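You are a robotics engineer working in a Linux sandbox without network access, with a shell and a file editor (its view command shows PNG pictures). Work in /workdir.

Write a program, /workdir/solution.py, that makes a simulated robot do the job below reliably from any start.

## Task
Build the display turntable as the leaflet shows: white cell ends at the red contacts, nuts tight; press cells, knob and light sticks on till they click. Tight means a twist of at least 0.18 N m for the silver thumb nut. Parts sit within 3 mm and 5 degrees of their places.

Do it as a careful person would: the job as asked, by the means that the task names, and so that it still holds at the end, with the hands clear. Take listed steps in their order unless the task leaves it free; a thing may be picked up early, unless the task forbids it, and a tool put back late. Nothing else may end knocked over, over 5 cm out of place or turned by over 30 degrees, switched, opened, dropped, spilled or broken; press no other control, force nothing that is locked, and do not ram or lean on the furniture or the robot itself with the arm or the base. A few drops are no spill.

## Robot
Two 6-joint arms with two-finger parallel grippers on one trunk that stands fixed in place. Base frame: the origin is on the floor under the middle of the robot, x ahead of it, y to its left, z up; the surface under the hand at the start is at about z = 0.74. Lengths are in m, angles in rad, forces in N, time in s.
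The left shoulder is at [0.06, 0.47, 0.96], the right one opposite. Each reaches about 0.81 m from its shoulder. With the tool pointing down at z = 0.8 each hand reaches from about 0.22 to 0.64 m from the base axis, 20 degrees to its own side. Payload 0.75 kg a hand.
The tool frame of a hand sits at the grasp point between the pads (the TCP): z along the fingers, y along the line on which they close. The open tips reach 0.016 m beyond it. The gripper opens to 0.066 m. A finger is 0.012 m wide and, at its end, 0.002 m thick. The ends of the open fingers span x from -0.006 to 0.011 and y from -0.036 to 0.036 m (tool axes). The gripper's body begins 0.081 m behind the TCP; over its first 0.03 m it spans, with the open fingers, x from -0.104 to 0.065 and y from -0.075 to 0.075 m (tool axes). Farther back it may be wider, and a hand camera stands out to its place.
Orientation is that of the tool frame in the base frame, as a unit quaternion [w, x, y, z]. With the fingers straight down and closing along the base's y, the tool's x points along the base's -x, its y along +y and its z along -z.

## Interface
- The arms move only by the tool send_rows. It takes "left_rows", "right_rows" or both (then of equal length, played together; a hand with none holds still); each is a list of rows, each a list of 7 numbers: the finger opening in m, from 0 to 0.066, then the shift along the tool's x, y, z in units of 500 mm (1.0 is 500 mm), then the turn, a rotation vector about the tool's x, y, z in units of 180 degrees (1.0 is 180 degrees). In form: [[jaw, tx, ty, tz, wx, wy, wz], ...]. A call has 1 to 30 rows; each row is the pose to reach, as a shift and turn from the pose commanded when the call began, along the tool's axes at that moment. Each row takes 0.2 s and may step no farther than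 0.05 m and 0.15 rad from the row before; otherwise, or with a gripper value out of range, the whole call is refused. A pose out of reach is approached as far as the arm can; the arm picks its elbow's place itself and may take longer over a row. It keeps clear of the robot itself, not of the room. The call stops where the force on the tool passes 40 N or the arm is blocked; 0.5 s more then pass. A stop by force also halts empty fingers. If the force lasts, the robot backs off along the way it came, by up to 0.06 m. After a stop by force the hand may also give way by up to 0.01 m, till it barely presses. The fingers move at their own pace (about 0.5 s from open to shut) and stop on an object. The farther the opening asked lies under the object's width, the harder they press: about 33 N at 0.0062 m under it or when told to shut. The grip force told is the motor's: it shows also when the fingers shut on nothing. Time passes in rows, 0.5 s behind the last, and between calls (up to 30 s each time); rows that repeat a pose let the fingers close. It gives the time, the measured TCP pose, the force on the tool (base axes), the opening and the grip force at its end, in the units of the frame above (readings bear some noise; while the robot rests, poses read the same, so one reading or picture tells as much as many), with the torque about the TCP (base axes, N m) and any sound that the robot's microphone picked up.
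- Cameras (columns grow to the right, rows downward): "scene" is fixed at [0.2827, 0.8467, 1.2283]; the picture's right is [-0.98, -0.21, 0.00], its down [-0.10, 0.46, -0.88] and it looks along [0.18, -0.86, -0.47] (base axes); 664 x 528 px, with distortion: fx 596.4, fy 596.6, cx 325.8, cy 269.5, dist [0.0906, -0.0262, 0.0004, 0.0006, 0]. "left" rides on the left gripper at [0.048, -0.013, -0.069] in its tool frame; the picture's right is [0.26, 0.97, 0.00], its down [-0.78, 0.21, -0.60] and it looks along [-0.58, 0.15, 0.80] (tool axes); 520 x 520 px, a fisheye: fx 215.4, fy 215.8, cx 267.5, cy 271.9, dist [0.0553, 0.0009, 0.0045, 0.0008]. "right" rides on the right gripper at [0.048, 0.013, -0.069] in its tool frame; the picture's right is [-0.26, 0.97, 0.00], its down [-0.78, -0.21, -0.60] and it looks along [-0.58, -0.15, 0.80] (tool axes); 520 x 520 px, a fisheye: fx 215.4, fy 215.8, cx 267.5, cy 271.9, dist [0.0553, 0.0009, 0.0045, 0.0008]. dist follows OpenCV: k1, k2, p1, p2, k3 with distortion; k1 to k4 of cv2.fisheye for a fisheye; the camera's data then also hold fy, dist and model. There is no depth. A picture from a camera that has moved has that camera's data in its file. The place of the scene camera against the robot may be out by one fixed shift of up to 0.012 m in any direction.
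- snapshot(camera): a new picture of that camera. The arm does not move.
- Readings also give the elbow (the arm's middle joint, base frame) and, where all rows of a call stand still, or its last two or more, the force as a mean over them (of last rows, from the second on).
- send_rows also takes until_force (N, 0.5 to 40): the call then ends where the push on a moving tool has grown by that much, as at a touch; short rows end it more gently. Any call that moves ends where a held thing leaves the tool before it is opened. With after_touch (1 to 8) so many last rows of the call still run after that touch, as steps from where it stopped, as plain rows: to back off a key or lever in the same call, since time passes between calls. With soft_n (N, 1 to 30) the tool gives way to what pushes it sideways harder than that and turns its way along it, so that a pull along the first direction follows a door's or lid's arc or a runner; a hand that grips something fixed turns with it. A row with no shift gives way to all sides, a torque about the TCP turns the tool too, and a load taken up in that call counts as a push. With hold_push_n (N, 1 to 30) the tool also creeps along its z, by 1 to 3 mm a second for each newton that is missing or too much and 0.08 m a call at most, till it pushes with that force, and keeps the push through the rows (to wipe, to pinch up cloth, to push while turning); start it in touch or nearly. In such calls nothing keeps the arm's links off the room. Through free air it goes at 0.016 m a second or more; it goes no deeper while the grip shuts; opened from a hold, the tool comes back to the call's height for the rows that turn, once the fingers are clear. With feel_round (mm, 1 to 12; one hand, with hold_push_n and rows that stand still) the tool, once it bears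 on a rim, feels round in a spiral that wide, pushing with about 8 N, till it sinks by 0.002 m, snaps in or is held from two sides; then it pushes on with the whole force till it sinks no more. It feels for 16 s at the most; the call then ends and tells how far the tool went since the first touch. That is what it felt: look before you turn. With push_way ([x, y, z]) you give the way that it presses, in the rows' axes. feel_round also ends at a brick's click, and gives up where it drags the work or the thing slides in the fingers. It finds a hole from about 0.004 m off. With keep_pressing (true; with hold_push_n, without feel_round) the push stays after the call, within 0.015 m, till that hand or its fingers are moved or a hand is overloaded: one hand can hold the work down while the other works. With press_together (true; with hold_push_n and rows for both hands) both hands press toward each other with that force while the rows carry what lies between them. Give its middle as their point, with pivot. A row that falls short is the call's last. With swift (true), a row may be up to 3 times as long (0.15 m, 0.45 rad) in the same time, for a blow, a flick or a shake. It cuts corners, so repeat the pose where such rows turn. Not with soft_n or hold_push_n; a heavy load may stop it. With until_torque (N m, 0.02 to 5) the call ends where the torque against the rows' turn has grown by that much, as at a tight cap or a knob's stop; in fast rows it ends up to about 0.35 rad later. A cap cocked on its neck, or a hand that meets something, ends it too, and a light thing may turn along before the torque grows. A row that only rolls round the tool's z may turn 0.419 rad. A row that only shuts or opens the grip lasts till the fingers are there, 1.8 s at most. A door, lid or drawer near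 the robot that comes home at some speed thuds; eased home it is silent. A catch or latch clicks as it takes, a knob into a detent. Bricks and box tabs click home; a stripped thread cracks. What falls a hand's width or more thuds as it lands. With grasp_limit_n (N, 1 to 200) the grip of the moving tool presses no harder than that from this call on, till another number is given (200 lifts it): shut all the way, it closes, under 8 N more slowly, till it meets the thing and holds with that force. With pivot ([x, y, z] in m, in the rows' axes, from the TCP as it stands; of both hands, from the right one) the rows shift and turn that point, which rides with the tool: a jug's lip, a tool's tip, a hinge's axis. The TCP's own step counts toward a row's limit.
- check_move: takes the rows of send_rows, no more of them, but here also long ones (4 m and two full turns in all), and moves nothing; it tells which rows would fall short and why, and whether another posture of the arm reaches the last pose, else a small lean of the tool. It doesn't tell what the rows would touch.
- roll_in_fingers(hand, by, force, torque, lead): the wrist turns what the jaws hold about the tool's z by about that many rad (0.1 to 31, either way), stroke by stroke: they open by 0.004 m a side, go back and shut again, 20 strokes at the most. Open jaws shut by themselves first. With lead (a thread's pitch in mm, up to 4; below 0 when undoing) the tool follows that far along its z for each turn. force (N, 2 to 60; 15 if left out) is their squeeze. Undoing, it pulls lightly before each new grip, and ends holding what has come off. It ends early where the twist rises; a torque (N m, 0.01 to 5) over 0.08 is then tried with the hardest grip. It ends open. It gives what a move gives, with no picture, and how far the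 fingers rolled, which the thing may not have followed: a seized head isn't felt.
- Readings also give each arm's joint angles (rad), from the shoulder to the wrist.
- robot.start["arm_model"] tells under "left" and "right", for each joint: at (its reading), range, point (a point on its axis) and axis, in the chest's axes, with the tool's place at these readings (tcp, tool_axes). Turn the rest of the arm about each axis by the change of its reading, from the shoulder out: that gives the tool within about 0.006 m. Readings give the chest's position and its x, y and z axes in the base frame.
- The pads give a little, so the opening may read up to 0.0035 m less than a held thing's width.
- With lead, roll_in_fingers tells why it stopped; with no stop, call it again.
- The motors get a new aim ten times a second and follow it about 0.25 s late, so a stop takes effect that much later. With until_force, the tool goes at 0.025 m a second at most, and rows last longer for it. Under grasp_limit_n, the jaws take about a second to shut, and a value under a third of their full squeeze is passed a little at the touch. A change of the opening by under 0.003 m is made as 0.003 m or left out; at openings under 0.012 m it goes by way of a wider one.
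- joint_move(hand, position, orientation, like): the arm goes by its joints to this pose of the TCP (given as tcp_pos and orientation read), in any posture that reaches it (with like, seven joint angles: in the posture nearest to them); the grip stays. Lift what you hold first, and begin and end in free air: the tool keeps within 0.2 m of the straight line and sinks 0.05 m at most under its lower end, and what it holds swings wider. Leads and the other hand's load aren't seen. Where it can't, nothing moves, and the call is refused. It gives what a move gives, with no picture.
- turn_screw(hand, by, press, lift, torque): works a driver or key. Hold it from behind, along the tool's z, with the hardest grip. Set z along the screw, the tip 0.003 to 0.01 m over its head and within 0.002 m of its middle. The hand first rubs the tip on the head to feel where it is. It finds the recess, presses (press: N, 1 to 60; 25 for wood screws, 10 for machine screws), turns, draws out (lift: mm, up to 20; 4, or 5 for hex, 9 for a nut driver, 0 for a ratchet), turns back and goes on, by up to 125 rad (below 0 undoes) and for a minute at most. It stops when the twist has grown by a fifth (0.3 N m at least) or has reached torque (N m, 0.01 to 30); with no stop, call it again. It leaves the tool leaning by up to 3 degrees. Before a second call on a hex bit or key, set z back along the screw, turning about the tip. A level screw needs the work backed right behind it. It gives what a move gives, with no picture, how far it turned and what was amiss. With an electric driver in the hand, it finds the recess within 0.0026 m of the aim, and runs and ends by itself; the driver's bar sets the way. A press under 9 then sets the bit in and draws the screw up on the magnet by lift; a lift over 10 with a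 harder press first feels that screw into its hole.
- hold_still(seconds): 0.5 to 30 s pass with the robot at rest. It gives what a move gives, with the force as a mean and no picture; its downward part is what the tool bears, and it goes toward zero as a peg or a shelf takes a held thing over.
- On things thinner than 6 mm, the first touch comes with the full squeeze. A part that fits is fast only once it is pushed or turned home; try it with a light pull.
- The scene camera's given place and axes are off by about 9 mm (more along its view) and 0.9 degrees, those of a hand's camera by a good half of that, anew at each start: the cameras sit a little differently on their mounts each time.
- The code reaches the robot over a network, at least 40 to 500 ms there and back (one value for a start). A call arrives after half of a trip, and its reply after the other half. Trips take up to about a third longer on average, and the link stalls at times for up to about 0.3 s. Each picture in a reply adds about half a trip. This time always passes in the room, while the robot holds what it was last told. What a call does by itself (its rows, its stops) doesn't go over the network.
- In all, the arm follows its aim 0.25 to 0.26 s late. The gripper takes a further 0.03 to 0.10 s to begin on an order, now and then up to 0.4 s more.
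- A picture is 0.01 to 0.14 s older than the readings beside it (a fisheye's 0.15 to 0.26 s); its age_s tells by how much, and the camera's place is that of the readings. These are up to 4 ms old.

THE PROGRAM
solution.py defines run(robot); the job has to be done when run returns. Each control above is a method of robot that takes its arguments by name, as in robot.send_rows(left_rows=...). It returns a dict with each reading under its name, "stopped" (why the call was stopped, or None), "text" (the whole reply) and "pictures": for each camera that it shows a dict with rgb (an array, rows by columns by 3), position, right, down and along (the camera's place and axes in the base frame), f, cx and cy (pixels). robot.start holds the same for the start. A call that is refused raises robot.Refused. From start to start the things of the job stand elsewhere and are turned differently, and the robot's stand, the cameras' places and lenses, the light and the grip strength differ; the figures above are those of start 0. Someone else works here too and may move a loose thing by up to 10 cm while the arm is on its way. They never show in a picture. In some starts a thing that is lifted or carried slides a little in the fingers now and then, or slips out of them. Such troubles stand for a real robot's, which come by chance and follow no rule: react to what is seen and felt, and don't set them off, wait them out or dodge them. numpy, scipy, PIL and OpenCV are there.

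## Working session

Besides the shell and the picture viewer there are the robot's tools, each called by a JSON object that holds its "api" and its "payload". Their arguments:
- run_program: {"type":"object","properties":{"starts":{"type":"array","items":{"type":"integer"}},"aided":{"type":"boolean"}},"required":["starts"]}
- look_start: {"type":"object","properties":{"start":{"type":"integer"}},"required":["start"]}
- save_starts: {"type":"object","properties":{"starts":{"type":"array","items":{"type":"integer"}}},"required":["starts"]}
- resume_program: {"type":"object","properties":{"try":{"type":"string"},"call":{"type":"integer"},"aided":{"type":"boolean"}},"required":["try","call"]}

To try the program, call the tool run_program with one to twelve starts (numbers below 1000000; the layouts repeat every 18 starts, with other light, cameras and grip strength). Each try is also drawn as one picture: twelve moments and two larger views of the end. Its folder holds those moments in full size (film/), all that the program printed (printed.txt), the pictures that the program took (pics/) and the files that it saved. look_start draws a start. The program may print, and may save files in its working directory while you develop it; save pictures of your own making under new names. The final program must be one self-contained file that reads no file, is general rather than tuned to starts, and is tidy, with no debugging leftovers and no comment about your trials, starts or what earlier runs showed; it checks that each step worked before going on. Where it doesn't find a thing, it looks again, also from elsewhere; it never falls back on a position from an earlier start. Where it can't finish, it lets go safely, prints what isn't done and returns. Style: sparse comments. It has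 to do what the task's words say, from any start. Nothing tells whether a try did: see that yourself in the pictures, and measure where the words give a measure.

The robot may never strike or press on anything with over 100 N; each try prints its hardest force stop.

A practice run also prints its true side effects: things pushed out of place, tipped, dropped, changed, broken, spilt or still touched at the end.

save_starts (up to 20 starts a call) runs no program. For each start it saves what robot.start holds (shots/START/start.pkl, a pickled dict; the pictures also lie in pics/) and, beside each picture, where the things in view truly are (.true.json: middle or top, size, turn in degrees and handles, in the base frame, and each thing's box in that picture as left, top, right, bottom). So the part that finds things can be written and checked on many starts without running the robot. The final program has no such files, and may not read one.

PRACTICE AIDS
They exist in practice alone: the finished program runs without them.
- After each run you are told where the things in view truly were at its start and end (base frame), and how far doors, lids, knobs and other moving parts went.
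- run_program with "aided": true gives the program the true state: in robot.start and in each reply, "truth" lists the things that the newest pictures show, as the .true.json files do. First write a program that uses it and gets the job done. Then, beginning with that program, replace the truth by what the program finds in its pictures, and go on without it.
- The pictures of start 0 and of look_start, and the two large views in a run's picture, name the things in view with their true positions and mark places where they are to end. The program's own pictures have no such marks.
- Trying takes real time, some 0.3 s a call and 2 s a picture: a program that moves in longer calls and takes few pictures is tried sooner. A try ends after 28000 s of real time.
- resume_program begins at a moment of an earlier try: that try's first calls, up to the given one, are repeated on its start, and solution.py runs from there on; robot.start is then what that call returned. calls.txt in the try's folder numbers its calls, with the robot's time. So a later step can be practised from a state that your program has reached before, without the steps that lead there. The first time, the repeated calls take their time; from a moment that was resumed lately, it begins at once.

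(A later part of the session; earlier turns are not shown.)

```bash
cd /workdir && cat src/d_hand.py src/e_kin.py src/f_arm.py src/g_hand.py src/g_spot.py
```

```text
# ---------------------------------------------------------------- the hand in its own camera

# Corners of a finger in mm: along the tool's x, outward from the pad, along the tool's z.
TIP_NEAR, TIP_FAR, ROOT_FAR, KNUCKLE = (8.1, 0.72, 18), (-1.9, 0.29, 17), (-27.7, 7.25, -56.5), (20, 27.4, -42.5)
FINGER_WEDGE = [TIP_NEAR, TIP_FAR, ROOT_FAR, KNUCKLE, (23, 6, -55), (-24, 27.4, -41), (-28, 28, -80), (23, 6, -80)]
FINGER_HEEL = [(x, 27 + 13 * np.cos(a), -44 + 13 * np.sin(a)) for x in (-24, 22) for a in np.arange(-1, 2.1, 0.5)]
FINGER_HEEL += [(x, y, -85) for x in (-28, 23) for y in (8, 36)]


def nominal_mount(sign):
    axes = [[0.2562 * sign, 0.9666, 0], [-0.7757, 0.2056 * sign, -0.5967], [-0.5768, 0.1528 * sign, 0.8025]]
    return pose([0.048, -0.013 * sign, -0.069], rot(rotvec(np.array(axes).T)))


def finger_points(corners, jaw, side):
    return (np.array(corners) * MM + [0, jaw / 2, 0]) * [1, side, 1]


def finger_blockers(mount, jaw):
    hulls = [ConvexHull(apply(inv(mount), finger_points(part, jaw, side))).equations
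             for part in (FINGER_WEDGE, FINGER_HEEL) for side in (-1, 1)]
    return [np.unique(h.round(5), axis=0) - [0, 0, 0, 0.9 * MM] for h in hulls]


def finger_edges(lens, jaw, T):
    points, normals = [], []
    for side in (-1, 1):
        near, far, root, knuckle = finger_points([TIP_NEAR, TIP_FAR, ROOT_FAR, KNUCKLE], jaw, side)
        for a, b, t, out in ((near, far, np.linspace(0.2, 0.8, 10), -1), (far, root, np.linspace(0.05, 0.7, 25), -1),
                             (near, knuckle, np.linspace(0.06, 0.45, 20), 1)):
            P = a + np.outer(t, b - a)
            along = lens.project(apply(T, P + 1e-3 * (b - a))) - lens.project(apply(T, P))
            points.append(P)
            normals.append(unit(along[:, ::-1] * [1, -1]) * side * out)
    return Edges(np.vstack(points), np.vstack(normals), np.tile([0.9, 0, 0], (110, 1)))


def measure_mount(view, sign, jaw):
    """The camera's true pose in the tool frame, from the outline of the open fingers."""
    doubt = freedom(np.eye(4), np.array([3.5, 3.5, 6]) * MM, 0.35 * DEG)
    found = view.fit(lambda T: finger_edges(view.lens, jaw, T), inv(nominal_mount(sign)), doubt)
    return inv(found.T), found.score


# ---------------------------------------------------------------- arm kinematics

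UPPER_ARM = np.array([0.0595, 0.0, 0.3])
FOREARM, HAND = 0.3, 0.2
JOINT_LOW = np.array([-3.0, -1.75, 0.3, -3.0, -1.8, -3.0])
JOINT_HIGH = np.array([3.0, 1.2, 3.05, 3.0, 2.15, 3.0])
TOOL_DOWN = np.diag([-1.0, 1.0, -1.0])


def shoulder(sign):
    return np.array([0.06, 0.47 * sign, 0.96])


def forward(sign, q):
    """Tool pose and Jacobian (shift, then turn) for six joint angles."""
    R, p, axes, points = np.eye(3), shoulder(sign), [], []
    spin, bend = -sign * UP, np.array([0.0, 1.0, 0.0])
    links = ((spin, 0 * UP), (bend, UPPER_ARM), (bend, FOREARM * UP), (spin, 0 * UP), (bend, HAND * UP), (spin, 0 * UP))
    for angle, (axis, link) in zip(q, links):
        axes.append(R @ axis)
        points.append(p)
        R = R @ rot(axis * angle)
        p = p + R @ link
    return pose(p, R), np.vstack([np.cross(axes, p - np.array(points)).T, np.array(axes).T])


def inverse(sign, T):
    """Joint angles for a tool pose, or None where it is out of reach."""
    w = T[:3, 3] - HAND * T[:3, 2] - shoulder(sign)
    upper = norm(UPPER_ARM)
    cosine = (w @ w - upper ** 2 - FOREARM ** 2) / (2 * upper * FOREARM)
    if abs(cosine) > 1:
        return None
    bend, crank, heading = np.arccos(cosine), np.arctan2(UPPER_ARM[0], UPPER_ARM[2]), np.arctan2(w[1], w[0])
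    lift = np.arctan2(norm(w[:2]), w[2]) - np.arctan2(FOREARM * np.sin(bend), upper + FOREARM * cosine)
    M = (rot_z(heading) @ rot_y(lift + bend)).T @ T[:3, :3]
    return np.array([-sign * heading, lift - crank, bend + crank, -sign * np.arctan2(M[1, 2], M[0, 2]),
                     np.arccos(np.clip(M[2, 2], -1, 1)), -sign * np.arctan2(M[2, 1], -M[2, 0])])


# ---------------------------------------------------------------- arm control

OPEN = 0.066
STIFFNESS = np.array([80.0, 260, 200, 125, 125, 10])
HAIR = np.array([2.5, 3, 3, 0.5, 0.5, 3]) * 1e-3
DRAG = np.array([7, 9, 8]) * 1e-3
WINDUP = np.array([4, 5, 5, 6, 7, 12]) * 1e-3


class Arm:
    """A joint only follows once its aim leads it by its play, so every move is planned in joint space."""

    def __init__(self, robot, side):
        self.robot, self.side, self.sign = robot, side, 1 if side == 'left' else -1
        self.offset, self.jaw, self.clicked = np.zeros(6), OPEN, False
        self.read(robot.start)
        self.aim, self.home = self.q, self.aimed(np.array([0.3, 0.4 * self.sign, 0.95]))

    def read(self, reply):
        def get(name):
            return np.array(reply[f'{self.side}_{name}'])

        q = get('joint angles')[[0, 1, 3, 4, 5, 6]]
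        T, J = forward(self.sign, q)
        R = Rotation.from_quat(np.roll(get('orientation'), -1)).as_matrix()
        weight = np.repeat([15, 0.7], 3)
        J, miss = J * weight[:, None], np.r_[get('tcp_pos') - T[:3, 3], rotvec(R @ T[:3, :3].T)] * weight
        self.q = q + np.linalg.solve(J.T @ J + np.eye(6), J.T @ miss)
        self.width, self.force, self.torque = float(get('grip_width')), get('wrist_force'), get('wrist_torque')
        self.clicked |= 'snap' in str(reply.get('heard'))

    @property
    def tool(self):
        return forward(self.sign, self.q + self.offset)[0]

    def joints(self, T):
        q = inverse(self.sign, T)
        if q is None or q[2] < JOINT_LOW[2]:
            raise Trouble(f'the {self.side} hand cannot reach {T[:3, 3].round(3)}')
        return q - self.offset

    def aimed(self, p, tilt=0.0, spin=0.0):
        """Tool pose at p, the fingers leaning away from the shoulder by tilt."""
        d = p - shoulder(self.sign)
        return pose(p, rot_z(np.arctan2(d[1], d[0])) @ rot_y(-tilt) @ TOOL_DOWN @ rot_z(spin))

    def jump(self, q):
        """A move to an absolute pose, after which the commanded pose is known."""
        T = forward(self.sign, q)[0]
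        orientation = np.roll(Rotation.from_matrix(T[:3, :3]).as_quat(), 1)
        self.read(self.robot.joint_move(hand=self.side, position=T[:3, 3].tolist(), orientation=orientation.tolist(),
                                        like=np.insert(q, 2, 0).tolist()))
        self.aim = q

    def rows(self, aims):
        back = inv(forward(self.sign, self.aim)[0])
        steps = [back @ forward(self.sign, q)[0] for q in aims]
        return [[float(self.jaw), *(S[:3, 3] / 0.5).tolist(), *(rotvec(S[:3, :3]) / np.pi).tolist()] for S in steps]

    def send(self, aims):
        play({self: aims})

    def set_jaw(self, jaw):
        set_jaws({self: jaw})

    def ramp(self, a, b, step, swing=0.12):
        d = forward(self.sign, (a + b) / 2)[1] @ (b - a)
        n = int(max(norm(d[:3]) / step, norm(d[3:]) / swing, np.abs(b - a).max() / 0.12)) + 1
        return list(np.linspace(a, b, n + 1)[1:])

    def friction(self, q):
        """Sag and play of each joint."""
        reach = norm((forward(self.sign, q)[0][:3, 3] - shoulder(self.sign))[:2])
        return np.array([0, -42 * reach, -10, 0, -1, 0]) * 1e-3, np.array([4.2, 25 * reach, 8, 1.2, 2.5, 5]) * 1e-3

    def load(self):
        """Where each aim stands within its joint's play (-1 to 1, a little more against an obstacle)."""
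        sag, play = self.friction(self.q)
        return np.clip(self.aim - self.q - sag, -play - WINDUP, play + WINDUP) / play

    def leads(self, goals):
        """For each of the joint angles in goals, the aims at the start and at the end of the way there."""
        q, load = self.q, self.load()
        for goal in goals:
            load = np.where(goal > q, np.maximum(load, 0.8), np.where(goal < q, np.minimum(load, -0.8), load))
            yield [at + sag + play * load for at in (q, goal) for sag, play in [self.friction(at)]]
            q = goal

    def plan(self, goals, step=0.04):
        aims = [self.aim]
        for start, end in self.leads(goals):
            if np.abs(start - aims[-1]).max() > 6e-3:
                aims += self.ramp(aims[-1], start, 0.04)
            aims += self.ramp(aims[-1], end, step)
        return aims[1:]

    def follow(self, goals, step=0.04):
        self.send(self.plan(goals, step))

    def path(self, a, b):
        turn, shift = rotvec(b[:3, :3] @ a[:3, :3].T), b[:3, 3] - a[:3, 3]
        shares = np.linspace(0, 1, int(norm(shift) / 0.015) + 2)[1:]
        return [self.joints(pose(a[:3, 3] + t * shift, rot(t * turn) @ a[:3, :3])) for t in shares]

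    def line(self, T, step=0.015):
        self.follow(self.path(self.tool, T), step)

    def rise(self, height):
        T = self.tool
        self.line(self.raised(T, T[2, 3] + height))

    def nudge(self, T, step=0.004):
        """A short move that leaves alone the joints which would have to turn back by a hair."""
        move = self.joints(T) - self.q
        idle = (np.abs(move) < HAIR) & (self.load() * np.sign(move) < 0.6)
        J = forward(self.sign, self.q)[1] * np.array([1, 1, 0.2, 0.02, 0.02, 0.05])[:, None]
        free = J[:, ~idle]
        move[~idle] += np.linalg.solve(free.T @ free + 1e-4 * np.eye(free.shape[1]), free.T @ J[:, idle] @ move[idle])
        self.follow([self.q + np.where(idle, 0, move)], step)

    def miss(self, T):
        return self.tool[:3, 3] - T[:3, 3]

    def settle(self, T, tolerance, tries=4):
        for _ in range(tries):
            miss = self.miss(T)
            if norm(miss[:2]) < tolerance and abs(miss[2]) < 2.5 * tolerance:
                break
            self.nudge(T)

    def bearing(self, force):
        """The aim that presses straight down with this force, or pulls up with a negative one."""
        sag, play = self.friction(self.q)
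        J = forward(self.sign, self.q)[1]
        return self.q + sag + play * np.sign(force) * np.array([0, 1, 1, 0, 0, 0]) - force * J[2] / STIFFNESS

    def bear(self, force):
        self.send(self.ramp(self.aim, self.bearing(force), 0.008) + [self.bearing(force)])

    def rub(self, offsets, force=3.0):
        """Slides the tool through these offsets (x, y, turn) by waist and wrist alone, bearing lightly."""
        J, start = forward(self.sign, self.q)[1][[0, 1, 5]][:, [0, 4, 5]], self.bearing(force)
        aims, last = [self.aim], np.zeros(3)
        for move in np.linalg.solve(J, np.transpose(offsets)).T:
            aim = start.copy()
            aim[[0, 4, 5]] += move + np.clip(3 * (move - last), -DRAG, DRAG)
            aims += self.ramp(aims[-1], aim, 0.0035, 0.015)
            last = move
        self.send(aims[1:])

    def slack(self):
        return self.q + self.friction(self.q)[0]

    def relax(self):
        self.send(self.ramp(self.aim, self.slack(), 0.04))

    def roll(self, angle, aim):
        """Turns the last joint to this angle while the others keep this aim."""
        angles = np.linspace(self.aim[5], angle, int(abs(angle - self.aim[5]) / 0.4) + 2)
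        self.send([np.r_[aim[:5], a] for a in angles])

    def raised(self, T, height):
        """T lifted to this height, and drawn toward the shoulder as far as it takes to reach it."""
        T = pose([*T[:2, 3], max(T[2, 3], height)], T[:3, :3])
        inward = unit((shoulder(self.sign) - T[:3, 3]) * [1, 1, 0])
        while norm(T[:3, 3] - HAND * T[:3, 2] - shoulder(self.sign)) > 0.598:
            T[:3, 3] += 0.002 * inward
        return T

    def route(self, T, height):
        """Joint angles on the way up to this height, across and down to T."""
        start = self.tool
        here, there = self.raised(start, height), self.raised(T, height)
        a, b = self.joints(here), self.joints(there)
        count = int(max(norm(there[:3, 3] - here[:3, 3]) / 0.1, np.abs(b - a).max() / 0.5)) + 2
        across = [pose(here[:3, 3] + t * (there - here)[:3, 3], forward(self.sign, a + t * (b - a) + self.offset)[0][:3, :3])
                  for t in np.linspace(0, 1, count)[1:-1]]
        return ([a] * int(here[2, 3] > start[2, 3] + 0.004) + [self.joints(self.raised(at, 0)) for at in across] + [b]
                + [self.joints(T)] * int(there[2, 3] > T[2, 3] + 0.002))


def play(plans):
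    """Sends each arm through its aims, all at once."""
    count = max(len(aims) for aims in plans.values())
    for first in range(0, count, 30):
        chunk = {arm: [aims[min(i, len(aims) - 1)] for i in range(first, min(first + 30, count))] for arm, aims in plans.items()}
        reply = next(iter(plans)).robot.send_rows(**{f'{arm.side}_rows': arm.rows(aims) for arm, aims in chunk.items()})
        for arm, aims in chunk.items():
            arm.read(reply)
            arm.aim = arm.slack() if reply['stopped'] else aims[-1]
        if reply['stopped']:
            raise Stopped(reply['stopped'])


def set_jaws(openings):
    for arm, jaw in openings.items():
        arm.jaw = min(jaw, OPEN)
    play({arm: [arm.aim] * 2 for arm in openings})


# ---------------------------------------------------------------- an arm with its camera

TABLE_Z = 0.74
TABLE_TOP = pose([0, 0, TABLE_Z])
TIP = np.array([3, 0, 17]) * MM


class Hand(Arm):
    def __init__(self, robot, side):
        super().__init__(robot, side)
        self.mount = self.first_mount = measure_mount(View(robot.start['pictures'][side]), self.sign, self.width)[0]

    def look(self):
        self.read(self.robot.hold_still(seconds=0.5))
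        view = View(self.robot.snapshot(camera=self.side)['pictures'][self.side], finger_blockers(self.mount, self.width))
        view.hand, view.q = self, self.q
        return view

    def camera(self, q):
        return forward(self.sign, q + self.offset)[0] @ self.mount


def locate(view, body, T, shift, turn, others=()):
    """Fits a body near pose T; shift and turn are the doubts along and about the vertical-based axes."""
    camera = view.hand.camera(view.q)
    back = inv(camera)
    scene = [(other, back @ at) for other, at in ((TABLE, TABLE_TOP), *others)]
    doubt = freedom(back @ pose(T[:3, 3]), np.array(shift) * MM, np.array(turn) * DEG)
    found = view.fit_body(body, back @ T, doubt, scene)
    found.seen, found.T = found.T, camera @ found.T
    return found


def on_table(x, y, yaw):
    return pose([x, y, TABLE_Z], rot_z(yaw))


def calibrate(hands, sights):
    """Joint offsets and camera mounts from views of the base; each is a hand, its joint angles and the pose seen."""
    doubt = np.tile(np.r_[25, 7, 7, 45, 30, 35, 0.3, 0.3, 0.7, 5, 5, 5] * 1e-3, 2)

    def adopt(x):
        for hand, v in zip(hands, (x[:24] * doubt).reshape(2, 12)):
            hand.offset = v[:6]
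            hand.mount = pose(TIP + v[6:9], rot(v[9:])) @ pose(-TIP) @ hand.first_mount

    def misses(x):
        adopt(x)
        out = [x[:24]]
        for hand, q, seen in sights:
            D = inv(on_table(*x[24:])) @ hand.camera(q) @ seen
            out += [D[:3, 3] / (0.4 * MM), rotvec(D[:3, :3]) / (0.2 * DEG)]
        return np.concatenate(out)

    T = sights[0][0].camera(sights[0][1]) @ sights[0][2]
    best = least_squares(misses, np.r_[np.zeros(24), T[:2, 3], yaw_of(T)], loss='soft_l1', f_scale=3, x_scale='jac', xtol=1e-4)
    adopt(best.x)
    return on_table(*best.x[24:]), np.sqrt(np.mean(best.fun[24:] ** 2))


# ---------------------------------------------------------------- finding things

TONES = np.array([[0.33, 0.34, 0.33], [1.5, -1.5, 0.0], [0.6, 0.6, -1.2]], np.float32)


def tones(rgb):
    """Logarithmic brightness and colour, in which light and colour cast are mere offsets."""
    return np.log(np.asarray(rgb, np.float32) + 0.08) @ TONES.T


def lattice(centre, count, step, z):
    ticks = np.arange(-count, count + 1) * step
    return np.stack(np.broadcast_arrays(centre[0] + ticks[:, None], centre[1] + ticks, z), -1)


def open_pixels(view, known):
    """Where the picture shows neither the fingers nor one of the known bodies."""
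    height, width = view.rgb.shape[:2]
    rays = view.lens.rays(np.stack(np.meshgrid(np.arange(0.5, width, 2), np.arange(0.5, height, 2)), -1).reshape(-1, 2))
    free, back = view.clear(rays), inv(view.hand.camera(view.q))
    for body, T in known:
        corners = unit(apply(back @ T, body.corners()))
        middle = unit(corners.mean(0))
        near = np.flatnonzero(free & (rays @ middle > (corners @ middle).min()))
        free[near] = body.cast(inv(back @ T)[:3, 3], rays[near] @ (back @ T)[:3, :3])[0] == 9
    free = cv2.erode(free.reshape(height // 2, width // 2).astype(np.float32), np.ones((3, 3)))
    return cv2.resize(free, (width, height))


def spectra(values, weight, shape):
    layers = np.dstack([np.ones(weight.shape), (values ** 2).sum(-1), values]) * weight[..., None]
    return fft.rfft2(layers.transpose(2, 0, 1).astype(np.float32), shape)


def likeness(image, pattern, window, shape, places):
    """How well the pattern matches at each place (1 at best), over the part of its window that is in sight."""
    a, b = image, spectra(pattern, window, shape).conj()
    products = np.array([a[0] * b[0], a[1] * b[0] + a[0] * b[1], (a[2:] * b[2:]).sum(0), *(a[2:] * b[0]), *(a[0] * b[2:])])
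    count, squares, shared, *sums = fft.irfft2(products, shape)[:, :places, :places]
    count, sums = np.maximum(count, 1), np.array(sums)
    spread = squares - (sums ** 2).sum(0) / count
    shared = shared - (sums[:3] * sums[3:]).sum(0) / count
    return 2 * shared / (spread + 0.01 * count) * np.clip(3 * count / window.sum() - 0.6, 0, 1)


def spot(view, body, rests, grounds, centre, reach, known=()):
    """Likely poses of a body within reach of centre, best first, each with its likeness.

    rests are its possible poses over the origin, grounds the colours that it may lie on."""
    camera, free = view.hand.camera(view.q), open_pixels(view, known)
    eye, corners = camera[:3, 3], apply(rests[0], body.corners())
    z, rise, radius = corners[:, 2].mean(), np.ptp(corners[:, 2]) / 2, norm(corners[:, :2]).max()
    step = max(radius / 16, rise / 12, 1.2 * MM)
    blur = max(0.4 * step * view.lens.f[0] / norm(np.r_[centre[:2], z] - eye), 0.5)
    picture = tones(cv2.GaussianBlur(view.rgb, (0, 0), blur) * (0.75 / np.percentile(view.rgb, 92)))
    tiles = int(reach * rise / (2.2 * step * (eye[2] - z))) + 1
    half, found = int(reach / tiles / step) + 1, []
    for i, j in np.ndindex(tiles, tiles):
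        middle = np.r_[centre[:2] + (2 * np.array([i, j]) + 1 - tiles) * reach / tiles, 0]
        slant = norm((middle - eye)[:2]) / (eye[2] - z)
        size = int((radius + rise * min(slant, 2)) / step) + 4
        uv = view.lens.project(apply(inv(camera), lattice(middle, half + size, step, z)))
        seen = sample(free, uv)
        if slant > 2 or seen.mean() < 0.1:
            continue
        shape, scores = [fft.next_fast_len(len(uv), True)] * 2, []
        image, rays = spectra(sample(picture, uv), seen, shape), unit(lattice(middle, size, step, z) - eye)
        for rest in rests:
            T = pose(middle) @ rest
            depth, colour = body.cast(apply(inv(T), eye), rays.reshape(-1, 3) @ T[:3, :3])
            inside = (depth < 9).reshape(rays.shape[:2])
            window = cv2.dilate(inside.astype(np.uint8), cv2.getStructuringElement(cv2.MORPH_ELLIPSE, (9, 9)))
            patterns = [cv2.GaussianBlur(np.where(inside[..., None], colour.reshape(rays.shape), ground), (0, 0), 0.7) for ground in grounds]
            scores.append(np.max([likeness(image, tones(pattern), window, shape, 2 * half + 1) for pattern in patterns], 0))
        best, which = np.max(scores, 0), np.argmax(scores, 0)
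        for a, b in np.argwhere((best > 0.25) & (best >= cv2.dilate(best, np.ones((7, 7))))):
            found.append((best[a, b], pose(middle + np.array([a - half, b - half, 0]) * step) @ rests[which[a, b]]))
    return distinct(found, radius)


def evidence(view, body, T, others):
    """How much better the picture is explained with the body at T than without it (1 at best)."""
    back = inv(view.hand.camera(view.q))
    corners = view.lens.project(apply(back @ T, body.corners()))
    step = max(np.ptp(corners, axis=0).max() / 44, 1)
    uv = np.stack(np.meshgrid(*map(np.arange, corners.min(0) - 5 * step, corners.max(0) + 5 * step, (step, step))), -1)
    rays = view.lens.rays(uv).reshape(-1, 3)
    behind, without = view.colours(rays, [(other, back @ at) for other, at in ((TABLE, TABLE_TOP), *others)])
    depth, colour = view.colours(rays, [(body, back @ T)])
    inside, clear = (depth < behind).reshape(uv.shape[:2]), view.clear(rays).reshape(uv.shape[:2])
    if (inside & clear).sum() < 20:
        return 0.0
    window = clear & (cv2.dilate(inside.astype(np.uint8), np.ones((7, 7))) > 0)
    seen = sample(cv2.GaussianBlur(view.rgb, (0, 0), 0.7 * step), uv) * (0.75 / np.percentile(view.rgb, 92))
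    models = np.where(inside.reshape(-1, 1), colour, without), without
    present, absent = [(tones(seen) - tones(cv2.GaussianBlur(model.reshape(seen.shape), (0, 0), 1.0)))[window].var(0).sum() for model in models]
    return 1 - (present + 0.002) / (absent + 0.002)


def distinct(found, spacing):
    kept = []
    for score, T in sorted(found, key=lambda item: -item[0]):
        if all(norm((T - other)[:2, 3]) > spacing for _, other in kept):
            kept.append((score, T))
    return kept


def headings(T, period, step):
    """T turned about the vertical in steps over period degrees."""
    return [pose(R=rot_z(a * DEG)) @ T for a in range(0, period, step)]


def table_edge(view, y, known):
    """Where the bright table begins, along the line at y."""
    points = lattice((0.3, y), 80, 2 * MM, TABLE_Z)[:, 60:100]
    uv = view.lens.project(apply(inv(view.hand.camera(view.q)), points))
    seen = sample(open_pixels(view, known), uv)
    level = (sample(view.rgb, uv).mean(-1) * seen).sum(1) / (seen.sum(1) + 1e-6)
    rise = np.where(np.minimum(seen.mean(1)[6:], seen.mean(1)[:-6]) > 0.3, level[6:] - level[:-6], 0)
    return points[rise.argmax() + 3, 0, 0] if rise.max() > 0.3 * level[rise.argmax() + 6] else None
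```

```bash
cd /workdir && cat src/h_parts.py src/i_rig.py src/j_bench.py
```

```text
# ---------------------------------------------------------------- parts and grips

PINCH = np.array([2, 0, 10]) * MM
FINGER_RINGS = [(16, -3, 9, 2.5), (11, -5, 10, 5), (6, -7, 11, 7), (0, -9, 12, 9), (-7, -12, 13, 12), (-14, -14, 15, 15),
                (-22, -17, 17, 19), (-32, -21, 19, 28), (-44, -25, 22, 39), (-58, -28, 23, 39)]
PALM = [(x, y, -81) for x in np.linspace(-104, 65, 14) for y in np.linspace(-75, 75, 11)]
PALM += [(x, y, -62) for x in (40, 52, 64) for y in (-26, -13, 0, 13, 26)]
LYING = pose(R=rot_y(np.pi / 2))


def gripper_points(jaw):
    fingers = [(x, side * (jaw / MM / 2 + y), z) for z, x0, x1, thick in FINGER_RINGS
               for x in np.linspace(x0, x1, 3 if z > -10 else 5) for y in (thick / 3, thick) for side in SIDES]
    return np.array(fingers + PALM) * MM


def grip(x, y, floor, heading=0, tilt=0):
    """Tool pose that pinches at (x, y) with the fingertips at the height floor (mm, degrees)."""
    R = rot_z(heading * DEG) @ rot_y(-tilt * DEG) @ TOOL_DOWN
    drop = 7 * np.cos(tilt * DEG) + max(6 * np.sin(tilt * DEG), -4 * np.sin(tilt * DEG))
    return pose(np.array([x, y, floor + drop]) * MM - R @ PINCH, R)


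def turns(*degrees):
    return [pose(R=rot_z(a * DEG)) for a in degrees]


def lifted(T, height):
    return pose(T[:3, 3] + height * UP, T[:3, :3])


def resting(height, period=1, step=1, lay=np.eye(4)):
    """The poses in which a thing may lie this high (mm) over the table."""
    return headings(lifted(TABLE_TOP, height * MM) @ lay, period, step)


class Part:
    """A kind of part. Its grips are tool poses in its frame, its twins the turns that leave it as it is.

    It meets its seat entry mm above it, and can be seated about leeway mm beyond an upright hand's reach."""

    def __init__(self, name, side, body, rests, width=0, grips=(), twins=(), entry=0, leeway=0, click=False):
        self.name, self.side, self.body, self.rests, self.width = name, side, body, rests, width * MM
        self.grips, self.twins, self.entry, self.leeway, self.click = grips, twins, entry * MM, leeway * MM, click
        self.ajar = max(self.width, 0.016) + 0.007

    def fills(self, width):
        return max(self.width - 4.5 * MM, 1 * MM) < width < self.width + 2.5 * MM


ROUND, ROLLS, TILTS = turns(*range(0, 360, 15)), turns(0, -8, 8, -16, 16), range(0, 40, 4)
BOTH_WAYS = [(heading, tilt) for heading in (0, 180) for tilt in (0, 6, 12, 18, 24, -6, -12)]


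def upright(floor):
    return [grip(0, 0, floor, 0, tilt) for tilt in TILTS]


def lying(floor):
    return [inv(LYING) @ grip(0, 0, floor, 90 + way, tilt) for way, tilt in BOTH_WAYS]


# Large things come first, as each is looked for in what the earlier ones leave of a picture.
PARTS = {
    'deck': Part('deck', 'left', DECK, resting(15, 360, 10), 30,
                 [grip(0, 0, 6.5, h, t) for h in range(0, 360, 15) for t in (0, 6, 12)], turns(0), 25, 40),
    'backdrop': Part('backdrop', 'left', BACKDROP, resting(4, 180, 15), 4,
                     [grip(x, 0, 85, *way) for x in (0, -25, 25) for way in BOTH_WAYS], turns(0, 180), 9.5, 50),
    'left tray': Part('left tray', 'left', LEFT_TRAY, resting(0, 180, 6)),
    'nut': Part('thumb nut', 'left', NUT, resting(4), 25, [grip(0, 0, 4) @ pose([PINCH[0], 0, 0])], ROUND, 9, 12),
    'wheel': Part('wheel', 'left', WHEEL, resting(11, 180, 30, LYING), 16, lying(-1), ROLLS, 4.5, 60),
    'stick': Part('light stick', 'left', STICK, resting(4), 16, upright(23), ROUND, 8.3, 60, True),
    'platter': Part('platter', 'right', PLATTER, resting(14), 43, upright(8.5), ROUND, 6.5, 100),
    'orange': Part('orange gear', 'right', ORANGE_GEAR, resting(4), 16, upright(24), ROUND, 17, 100),
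    'right tray': Part('right tray', 'right', RIGHT_TRAY, resting(0, 180, 6)),
    'motor': Part('motor', 'right', MOTOR, resting(4, 360, 20), 28, [grip(-2, 0, 3.5, *way) for way in BOTH_WAYS], turns(0), 7.5, 40),
    'blue': Part('blue gear', 'right', BLUE_GEAR, resting(4), 16, upright(9), ROUND, 17, 100),
    'green': Part('green gear', 'right', GREEN_GEAR, resting(4), 16, upright(9), ROUND, 17, 100),
    'cell': Part('cell', 'right', CELL, resting(17, 360, 20, LYING), 49, lying(6.5), ROLLS, 17.6, 40, True),
    'knob': Part('knob', 'right', KNOB, resting(4), 20, upright(3), ROUND, 9.8, 60, True),
}


def span(hand, T):
    return norm((T[:3, 3] - shoulder(hand.sign))[:2])


def strain(hand, T, rise):
    """How awkward it is for the arm to stand at T and to rise from there; infinite if it cannot."""
    low, high = inverse(hand.sign, T), inverse(hand.sign, lifted(T, rise))
    if low is None or high is None or min(low[2], high[2]) < 0.4:
        return np.inf
    if np.any(low < JOINT_LOW + 0.12) or np.any(low > JOINT_HIGH - 0.12):
        return np.inf
    lean = np.arccos(min(-T[2, 2], 1))
    return (lean / 0.4) ** 2 + (low[5] / 2.8) ** 2 + (max(0.95 - min(low[2], high[2]), 0) / 0.35) ** 2


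def crowding(T, points, scene):
    points = apply(T, points)
    room = min([points[:, 2].min() - TABLE_Z] + [body.distance(apply(inv(at), points)) for body, at in scene
                                                 if norm(at[:3, 3] - T[:3, 3]) < 0.26])
    return np.inf if room < 0.5 * MM else (max(6 * MM - room, 0) / (3 * MM)) ** 2


def best_twin(hand, part, T, hold, scene, rise, jaw):
    """Cost and pose of the twin of T that the hand takes best with this hold."""
    points, best = gripper_points(jaw), (np.inf, None)
    options = [(strain(hand, T @ twin @ hold, rise), T @ twin) for twin in part.twins]
    for cost, twin in sorted(options, key=lambda option: option[0]):
        if cost < best[0]:
            cost += crowding(twin @ hold, points, scene)
            best = min(best, (cost, twin), key=lambda option: option[0])
    return best


# ---------------------------------------------------------------- the turntable

DECK_SEAT = pose([0, 0, 45 * MM])


def seat(x, y, z, yaw=0.0, lay=np.eye(4)):
    return pose(np.array([x, y, z]) * MM, rot_z(yaw)) @ lay


STEPS = [('motor', seat(*CRADLE, 5, np.pi / 2)), *[('cell', seat(*at, 22, 0, LYING)) for at in BEDS],
         *[(gear, seat(*at, 24)) for gear, at in PINS.items()], ('deck', DECK_SEAT),
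         *[('nut', seat(*at, 50)) for at in POSTS],
         *[('wheel', seat(x, y, 57, np.arctan2(y, x), LYING)) for x, y in POCKETS],
         ('knob', seat(*SHAFT, 52.8)), ('platter', seat(0, 0, 64)), *[('stick', seat(*at, 53.1)) for at in PEGS],
         ('backdrop', seat(*SLOT, 50))]


class Rig:
    """The base and what has been built on it."""

    def __init__(self):
        self.T, self.built = None, []

    def count(self, kind):
        return sum(name == kind for name, _ in self.built)

    def scene(self):
        return [] if self.T is None else [(BASE, self.T)] + [(PARTS[name].body, self.T @ at) for name, at in self.built]

    def face(self):
        return (DECK, DECK_SEAT) if self.count('deck') else (BASE, np.eye(4))

    def fit(self, view, T, shift, turn, others=()):
        body, at = self.face()
        rest = [(other, T @ inv(self.T) @ place) for other, place in self.scene() if other is not body]
        found = locate(view, body, T @ at, shift, turn, [*rest, *others])
        found.T = found.T @ inv(at)
        return found

    def see(self, view, shift=3.0, turn=1.5, others=()):
        """Refits the pose from a view; tells whether that worked."""
        found = self.fit(view, on_table(*self.T[:2, 3], yaw_of(self.T)), [shift, shift, 0.8], [0.4, 0.4, turn], others)
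        if found.score > 0.45:
            self.T = found.T
        return found.score > 0.45

    def search(self, view, centre, reach):
        """The best fit anywhere within reach of centre, or None."""
        body, at = self.face()
        guesses = spot(view, body, headings(TABLE_TOP @ at, 360, 10), [WOOD], centre, reach)[:2]
        fits = [self.fit(view, T @ inv(at) @ twin, 8, [3, 3, 5]) for _, T in guesses for twin in turns(0, 180)]
        return max((found for found in fits if found.score > 0.45), key=lambda found: found.score, default=None)


# ---------------------------------------------------------------- the bench

MIDDLE = np.array([0.46, 0.03, TABLE_Z])
CALIBRATION_VIEWS = [(-0.1, 0, 0.17, 0, 0), (-0.02, 0, 0.13, 0.55, 0), (-0.06, 0.04, 0.15, 0.1, 1.6),
                     (-0.06, -0.04, 0.15, 0.3, -1.6), (-0.2, 0, 0.17, 0.7, 0), (-0.08, 0, 0.12, 0, 0.3)]
GLANCES = np.array([(0, 0, 0), (0.09, 0, 0), (-0.05, 0.07, 0), (-0.05, -0.07, 0)])


def reaching(hand, p, tilt=0.0, spin=0.0):
    """Tool pose at p that leans no more than it must."""
    for lean in np.arange(tilt, 1.1, 0.02):
        T = hand.aimed(p, lean, spin)
        q = inverse(hand.sign, T)
        if q is not None and q[2] > 0.6:
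            return T
    return hand.raised(T, 0)


def watching(hand, point, distance, tilt=0.25, spin=0.0):
    """Tool pose from which the camera has the point in the clear part of its picture."""
    for lean in np.arange(tilt, 1.2, 0.04):
        T = hand.aimed(point, lean, spin)
        T[:3, 3] -= T[:3, :3] @ (hand.mount[:3, 3] + distance * np.array([-0.12, 0, 1]))
        q = inverse(hand.sign, T)
        if q is not None and q[2] > 0.55:
            break
    return hand.raised(T, 0)


def on_floor(p):
    return np.array([p[0], p[1], TABLE_Z])


class Bench:
    """What stands where on the table, and the way of the hands over it."""

    def __init__(self, robot):
        self.robot, self.hands = robot, {side: Hand(robot, side) for side in ('left', 'right')}
        self.rig, self.loose, self.held, self.out = Rig(), [], None, set()
        self.front, self.gap, self.last_seen, self.rejected = None, None, MIDDLE, []

    def scene(self):
        return self.rig.scene() + [(PARTS[name].body, T) for name, T in self.loose]

    def places(self, kind):
        return [T for name, T in self.loose if name == kind]

    def route(self, hand, T):
        """The way to T, just high enough to pass over everything."""
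        load = np.array([[0, 0, 0.018]])
        if self.held and self.held[0] is hand:
            load = np.vstack([load, apply(inv(self.held[2]), self.held[1].body.corners())])
        load = np.vstack([load @ at[:3, :3].T for at in (hand.tool, T)])
        line, top = np.linspace(hand.tool[:2, 3], T[:2, 3], 20), TABLE_Z + (0.035 if self.gap else 0.105)
        for body, at in self.scene():
            corners = apply(at, body.corners())
            middle = corners[:, :2].mean(0)
            if norm(line - middle).min() < norm(corners[:, :2] - middle).max() + norm(load[:, :2]).max() + 0.04:
                top = max(top, corners[:, 2].max())
        return hand.route(T, top + 0.018 - load[:, 2].min())

    def park(self, *hands):
        hands = [hand for hand in hands if hand.side in self.out]
        if hands:
            play({hand: hand.plan(self.route(hand, hand.home)) for hand in hands})
        self.out -= {hand.side for hand in hands}

    def travel(self, hand, T):
        self.park(*(other for other in self.hands.values() if other is not hand))
        self.out.add(hand.side)
        hand.follow(self.route(hand, T))

    def watch(self, hand, point, distance, tilt=0.25, spin=0.0):
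        self.travel(hand, watching(hand, point, distance, tilt, spin))
        return hand.look()

    def find_base(self, hand, centre):
        for aside in GLANCES:
            found = self.rig.search(self.watch(hand, on_floor(centre) + aside, 0.34), centre + aside, 0.17)
            if found:
                self.rig.T = found.T
                return
        raise Trouble('the base is nowhere to be seen')

    def calibrate(self):
        """Learns the true posture of both arms from views of the base."""
        for _ in range(3):
            self.find_base(self.hands['right'], MIDDLE)
            sights = []
            for hand in self.hands['right'], self.hands['left']:
                out = unit((self.rig.T[:3, 3] - shoulder(hand.sign)) * [1, 1, 0])
                for k, (along, across, height, tilt, spin) in enumerate(CALIBRATION_VIEWS):
                    p = on_floor(self.rig.T[:3, 3]) + along * out + across * np.cross(UP, out) + height * UP
                    self.travel(hand, reaching(hand, p, tilt, spin))
                    view = hand.look()
                    found = self.rig.fit(view, self.rig.T, 9, 2.5)
                    if found.score < 0.6:
                        found = self.rig.search(view, self.rig.T[:3, 3], 0.08) or found
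                    found = self.rig.fit(view, found.T, 3, 1.5)
                    if found.score > 0.5:
                        sights.append((hand, view.q, found.seen))
                        self.rig.T, miss = calibrate(self.hands.values(), sights)
            note('calibrated', len(sights), miss, self.rig.T[:2, 3], yaw_of(self.rig.T) / DEG)
            if len(sights) > 9 and miss < 3:
                return
        raise Trouble('the cameras cannot be calibrated')

    def missing(self, kind):
        return max(sum(name == kind for name, _ in STEPS), 1) - self.rig.count(kind) - len(self.places(kind))

    def ground(self, p):
        """How far the table, tray or base under a point lies over a tray's floor."""
        floors = [(0, T, (0.164, 0.129)) for kind, T in self.loose if not PARTS[kind].grips]
        floors.append((0.046 if self.rig.count('deck') else 0.001, self.rig.T, (0.105, 0.085)))
        return max([-0.004] + [z for z, T, half in floors if np.all(np.abs(apply(inv(T), p)[:2]) < half)])

    def detect(self, views, kind, centre, reach, level=0.0):
        """Scored poses of what the views show of a missing kind of part near centre, this far over the trays."""
        part, wanted, scene = PARTS[kind], self.missing(kind), self.scene()
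        known = [item for item in scene if item[0] not in (LEFT_TRAY, RIGHT_TRAY, BASE, DECK) or item[0] is DECK and not level]
        grounds = [PLY] if level else [WOOD, SLATE if part.side == 'left' else GREY][:2 if part.grips else 1]
        rise, lean = (5, 3) if kind in ('deck', 'platter') else (0.3, 0.2) if part.grips else (0.05, 0.02)
        rests, found = [lifted(T, level) for T in part.rests], []
        for view in views if wanted > 0 else ():
            eye = view.hand.camera(view.q)[:3, 3]
            for _, T in spot(view, part.body, rests, grounds, centre, reach, known)[:wanted + (6 if kind == 'stick' else 2)]:
                if rise == 0.3:
                    ray = apply(T, part.body.corners().mean(0)) - eye
                    T = pose(ray / ray[2] * (self.ground(T[:3, 3]) - level)) @ T
                fit = locate(view, part.body, T, [3, 3, rise], [lean, lean, 6 if len(rests) > 1 else 0.1], scene)
                if fit.score > 0.45 and fit.count > 20:
                    doubt = 0.3 * sum(norm((fit.T - other)[:2, 3]) < 0.02 for other in self.rejected)
                    found.append((fit.score + 0.5 * max(evidence(view, part.body, fit.T, scene), -0.6) - doubt, fit.T))
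        return found

    def adopt(self, kind, found):
        if found: note('found', kind, *[f'{s:.2f}@{T[0, 3] / MM:.0f},{T[1, 3] / MM:.0f}' for s, T in distinct(found, 0.02)[:self.missing(kind) + 1]])
        self.loose += [(kind, T) for _, T in distinct(found, 0.02)[:self.missing(kind)]]

    def survey(self, hand):
        """Finds a hand's tray and the parts on it."""
        kinds, tray = [kind for kind, part in PARTS.items() if part.side == hand.side], f'{hand.side} tray'
        for aside in GLANCES:
            centre = np.array([0.44, 0.02 + 0.29 * hand.sign, TABLE_Z]) + aside
            views = [self.watch(hand, centre, 0.38)]
            for kind in kinds[:kinds.index(tray) + 1]:
                self.adopt(kind, self.detect(views, kind, centre + [0.04, 0, 0], 0.18 if kind == tray else 0.27))
            if self.places(tray):
                break
        else:
            raise Trouble(f'the {tray} is nowhere to be seen')
        centre = self.places(tray)[0][:3, 3]
        views.append(self.watch(hand, centre + [0.07, 0, 0], 0.3))
        for kind in kinds:
            self.adopt(kind, self.detect(views, kind, centre, 0.24))

    def measure_lane(self, hand):
        """Finds the room between the trays and how near the table's edge the base may stand."""
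        right, left = (apply(self.places(kind)[0], PARTS[kind].body.corners()) for kind in ('right tray', 'left tray'))
        self.gap = right[:, 1].max(), left[:, 1].min()
        for x in (0.29, 0.33, 0.25):
            edge = table_edge(self.watch(hand, on_floor((x, np.mean(self.gap))), 0.3, 0.1), np.mean(self.gap), self.scene())
            if edge is not None:
                break
        else:
            edge = max(left[:, 0].min(), right[:, 0].min()) - 0.03
        self.front = max(edge + 0.095, 0.365)
        note('lane', self.gap, edge, left[:, 0].min(), right[:, 0].min())

    def explore(self):
        for hand in self.hands.values():
            hand.jump(hand.joints(lifted(hand.home, 0.03)))
        self.calibrate()
        for hand in self.hands.values():
            self.survey(hand)
        self.measure_lane(self.hands['right'])

    def search(self, kind, near):
        """Looks for a part around near, then on its tray and around the base, each time from another side."""
        base, found = self.rig.T[:3, 3], []
        for aside, spin in zip(GLANCES, (0, 0, 0.9, -0.9)):
            for centre in near + aside, self.places(f'{PARTS[kind].side} tray')[0][:3, 3] + aside, base + aside:
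                views = [self.watch(self.hands['left' if centre[1] > 0 else 'right'], on_floor(centre), 0.28, 0.25, spin)]
                found += self.detect(views, kind, centre, 0.19)
                if self.rig.count('deck') and norm((centre - base)[:2]) < 0.15:
                    found += self.detect(views, kind, base, 0.11, 0.046)
                if any(score > 0.85 for score, _ in found):
                    return self.adopt(kind, found)
            if any(score > 0.5 for score, _ in found):
                break
        if not found:
            raise Trouble(f'the {PARTS[kind].name} is nowhere to be seen')
        self.adopt(kind, found)

    def relocate(self):
        """Finds the base again, wherever it has got to."""
        free = [hand for hand in self.hands.values() if not (self.held and self.held[0] is hand)]
        hand = min(free, key=lambda hand: span(hand, self.rig.T))
        if not self.rig.see(self.watch(hand, self.rig.T[:3, 3], 0.25), 5, 2.5):
            self.find_base(hand, self.rig.T[:3, 3])
            self.rig.see(self.watch(hand, self.rig.T[:3, 3], 0.25), 5, 2.5)
```

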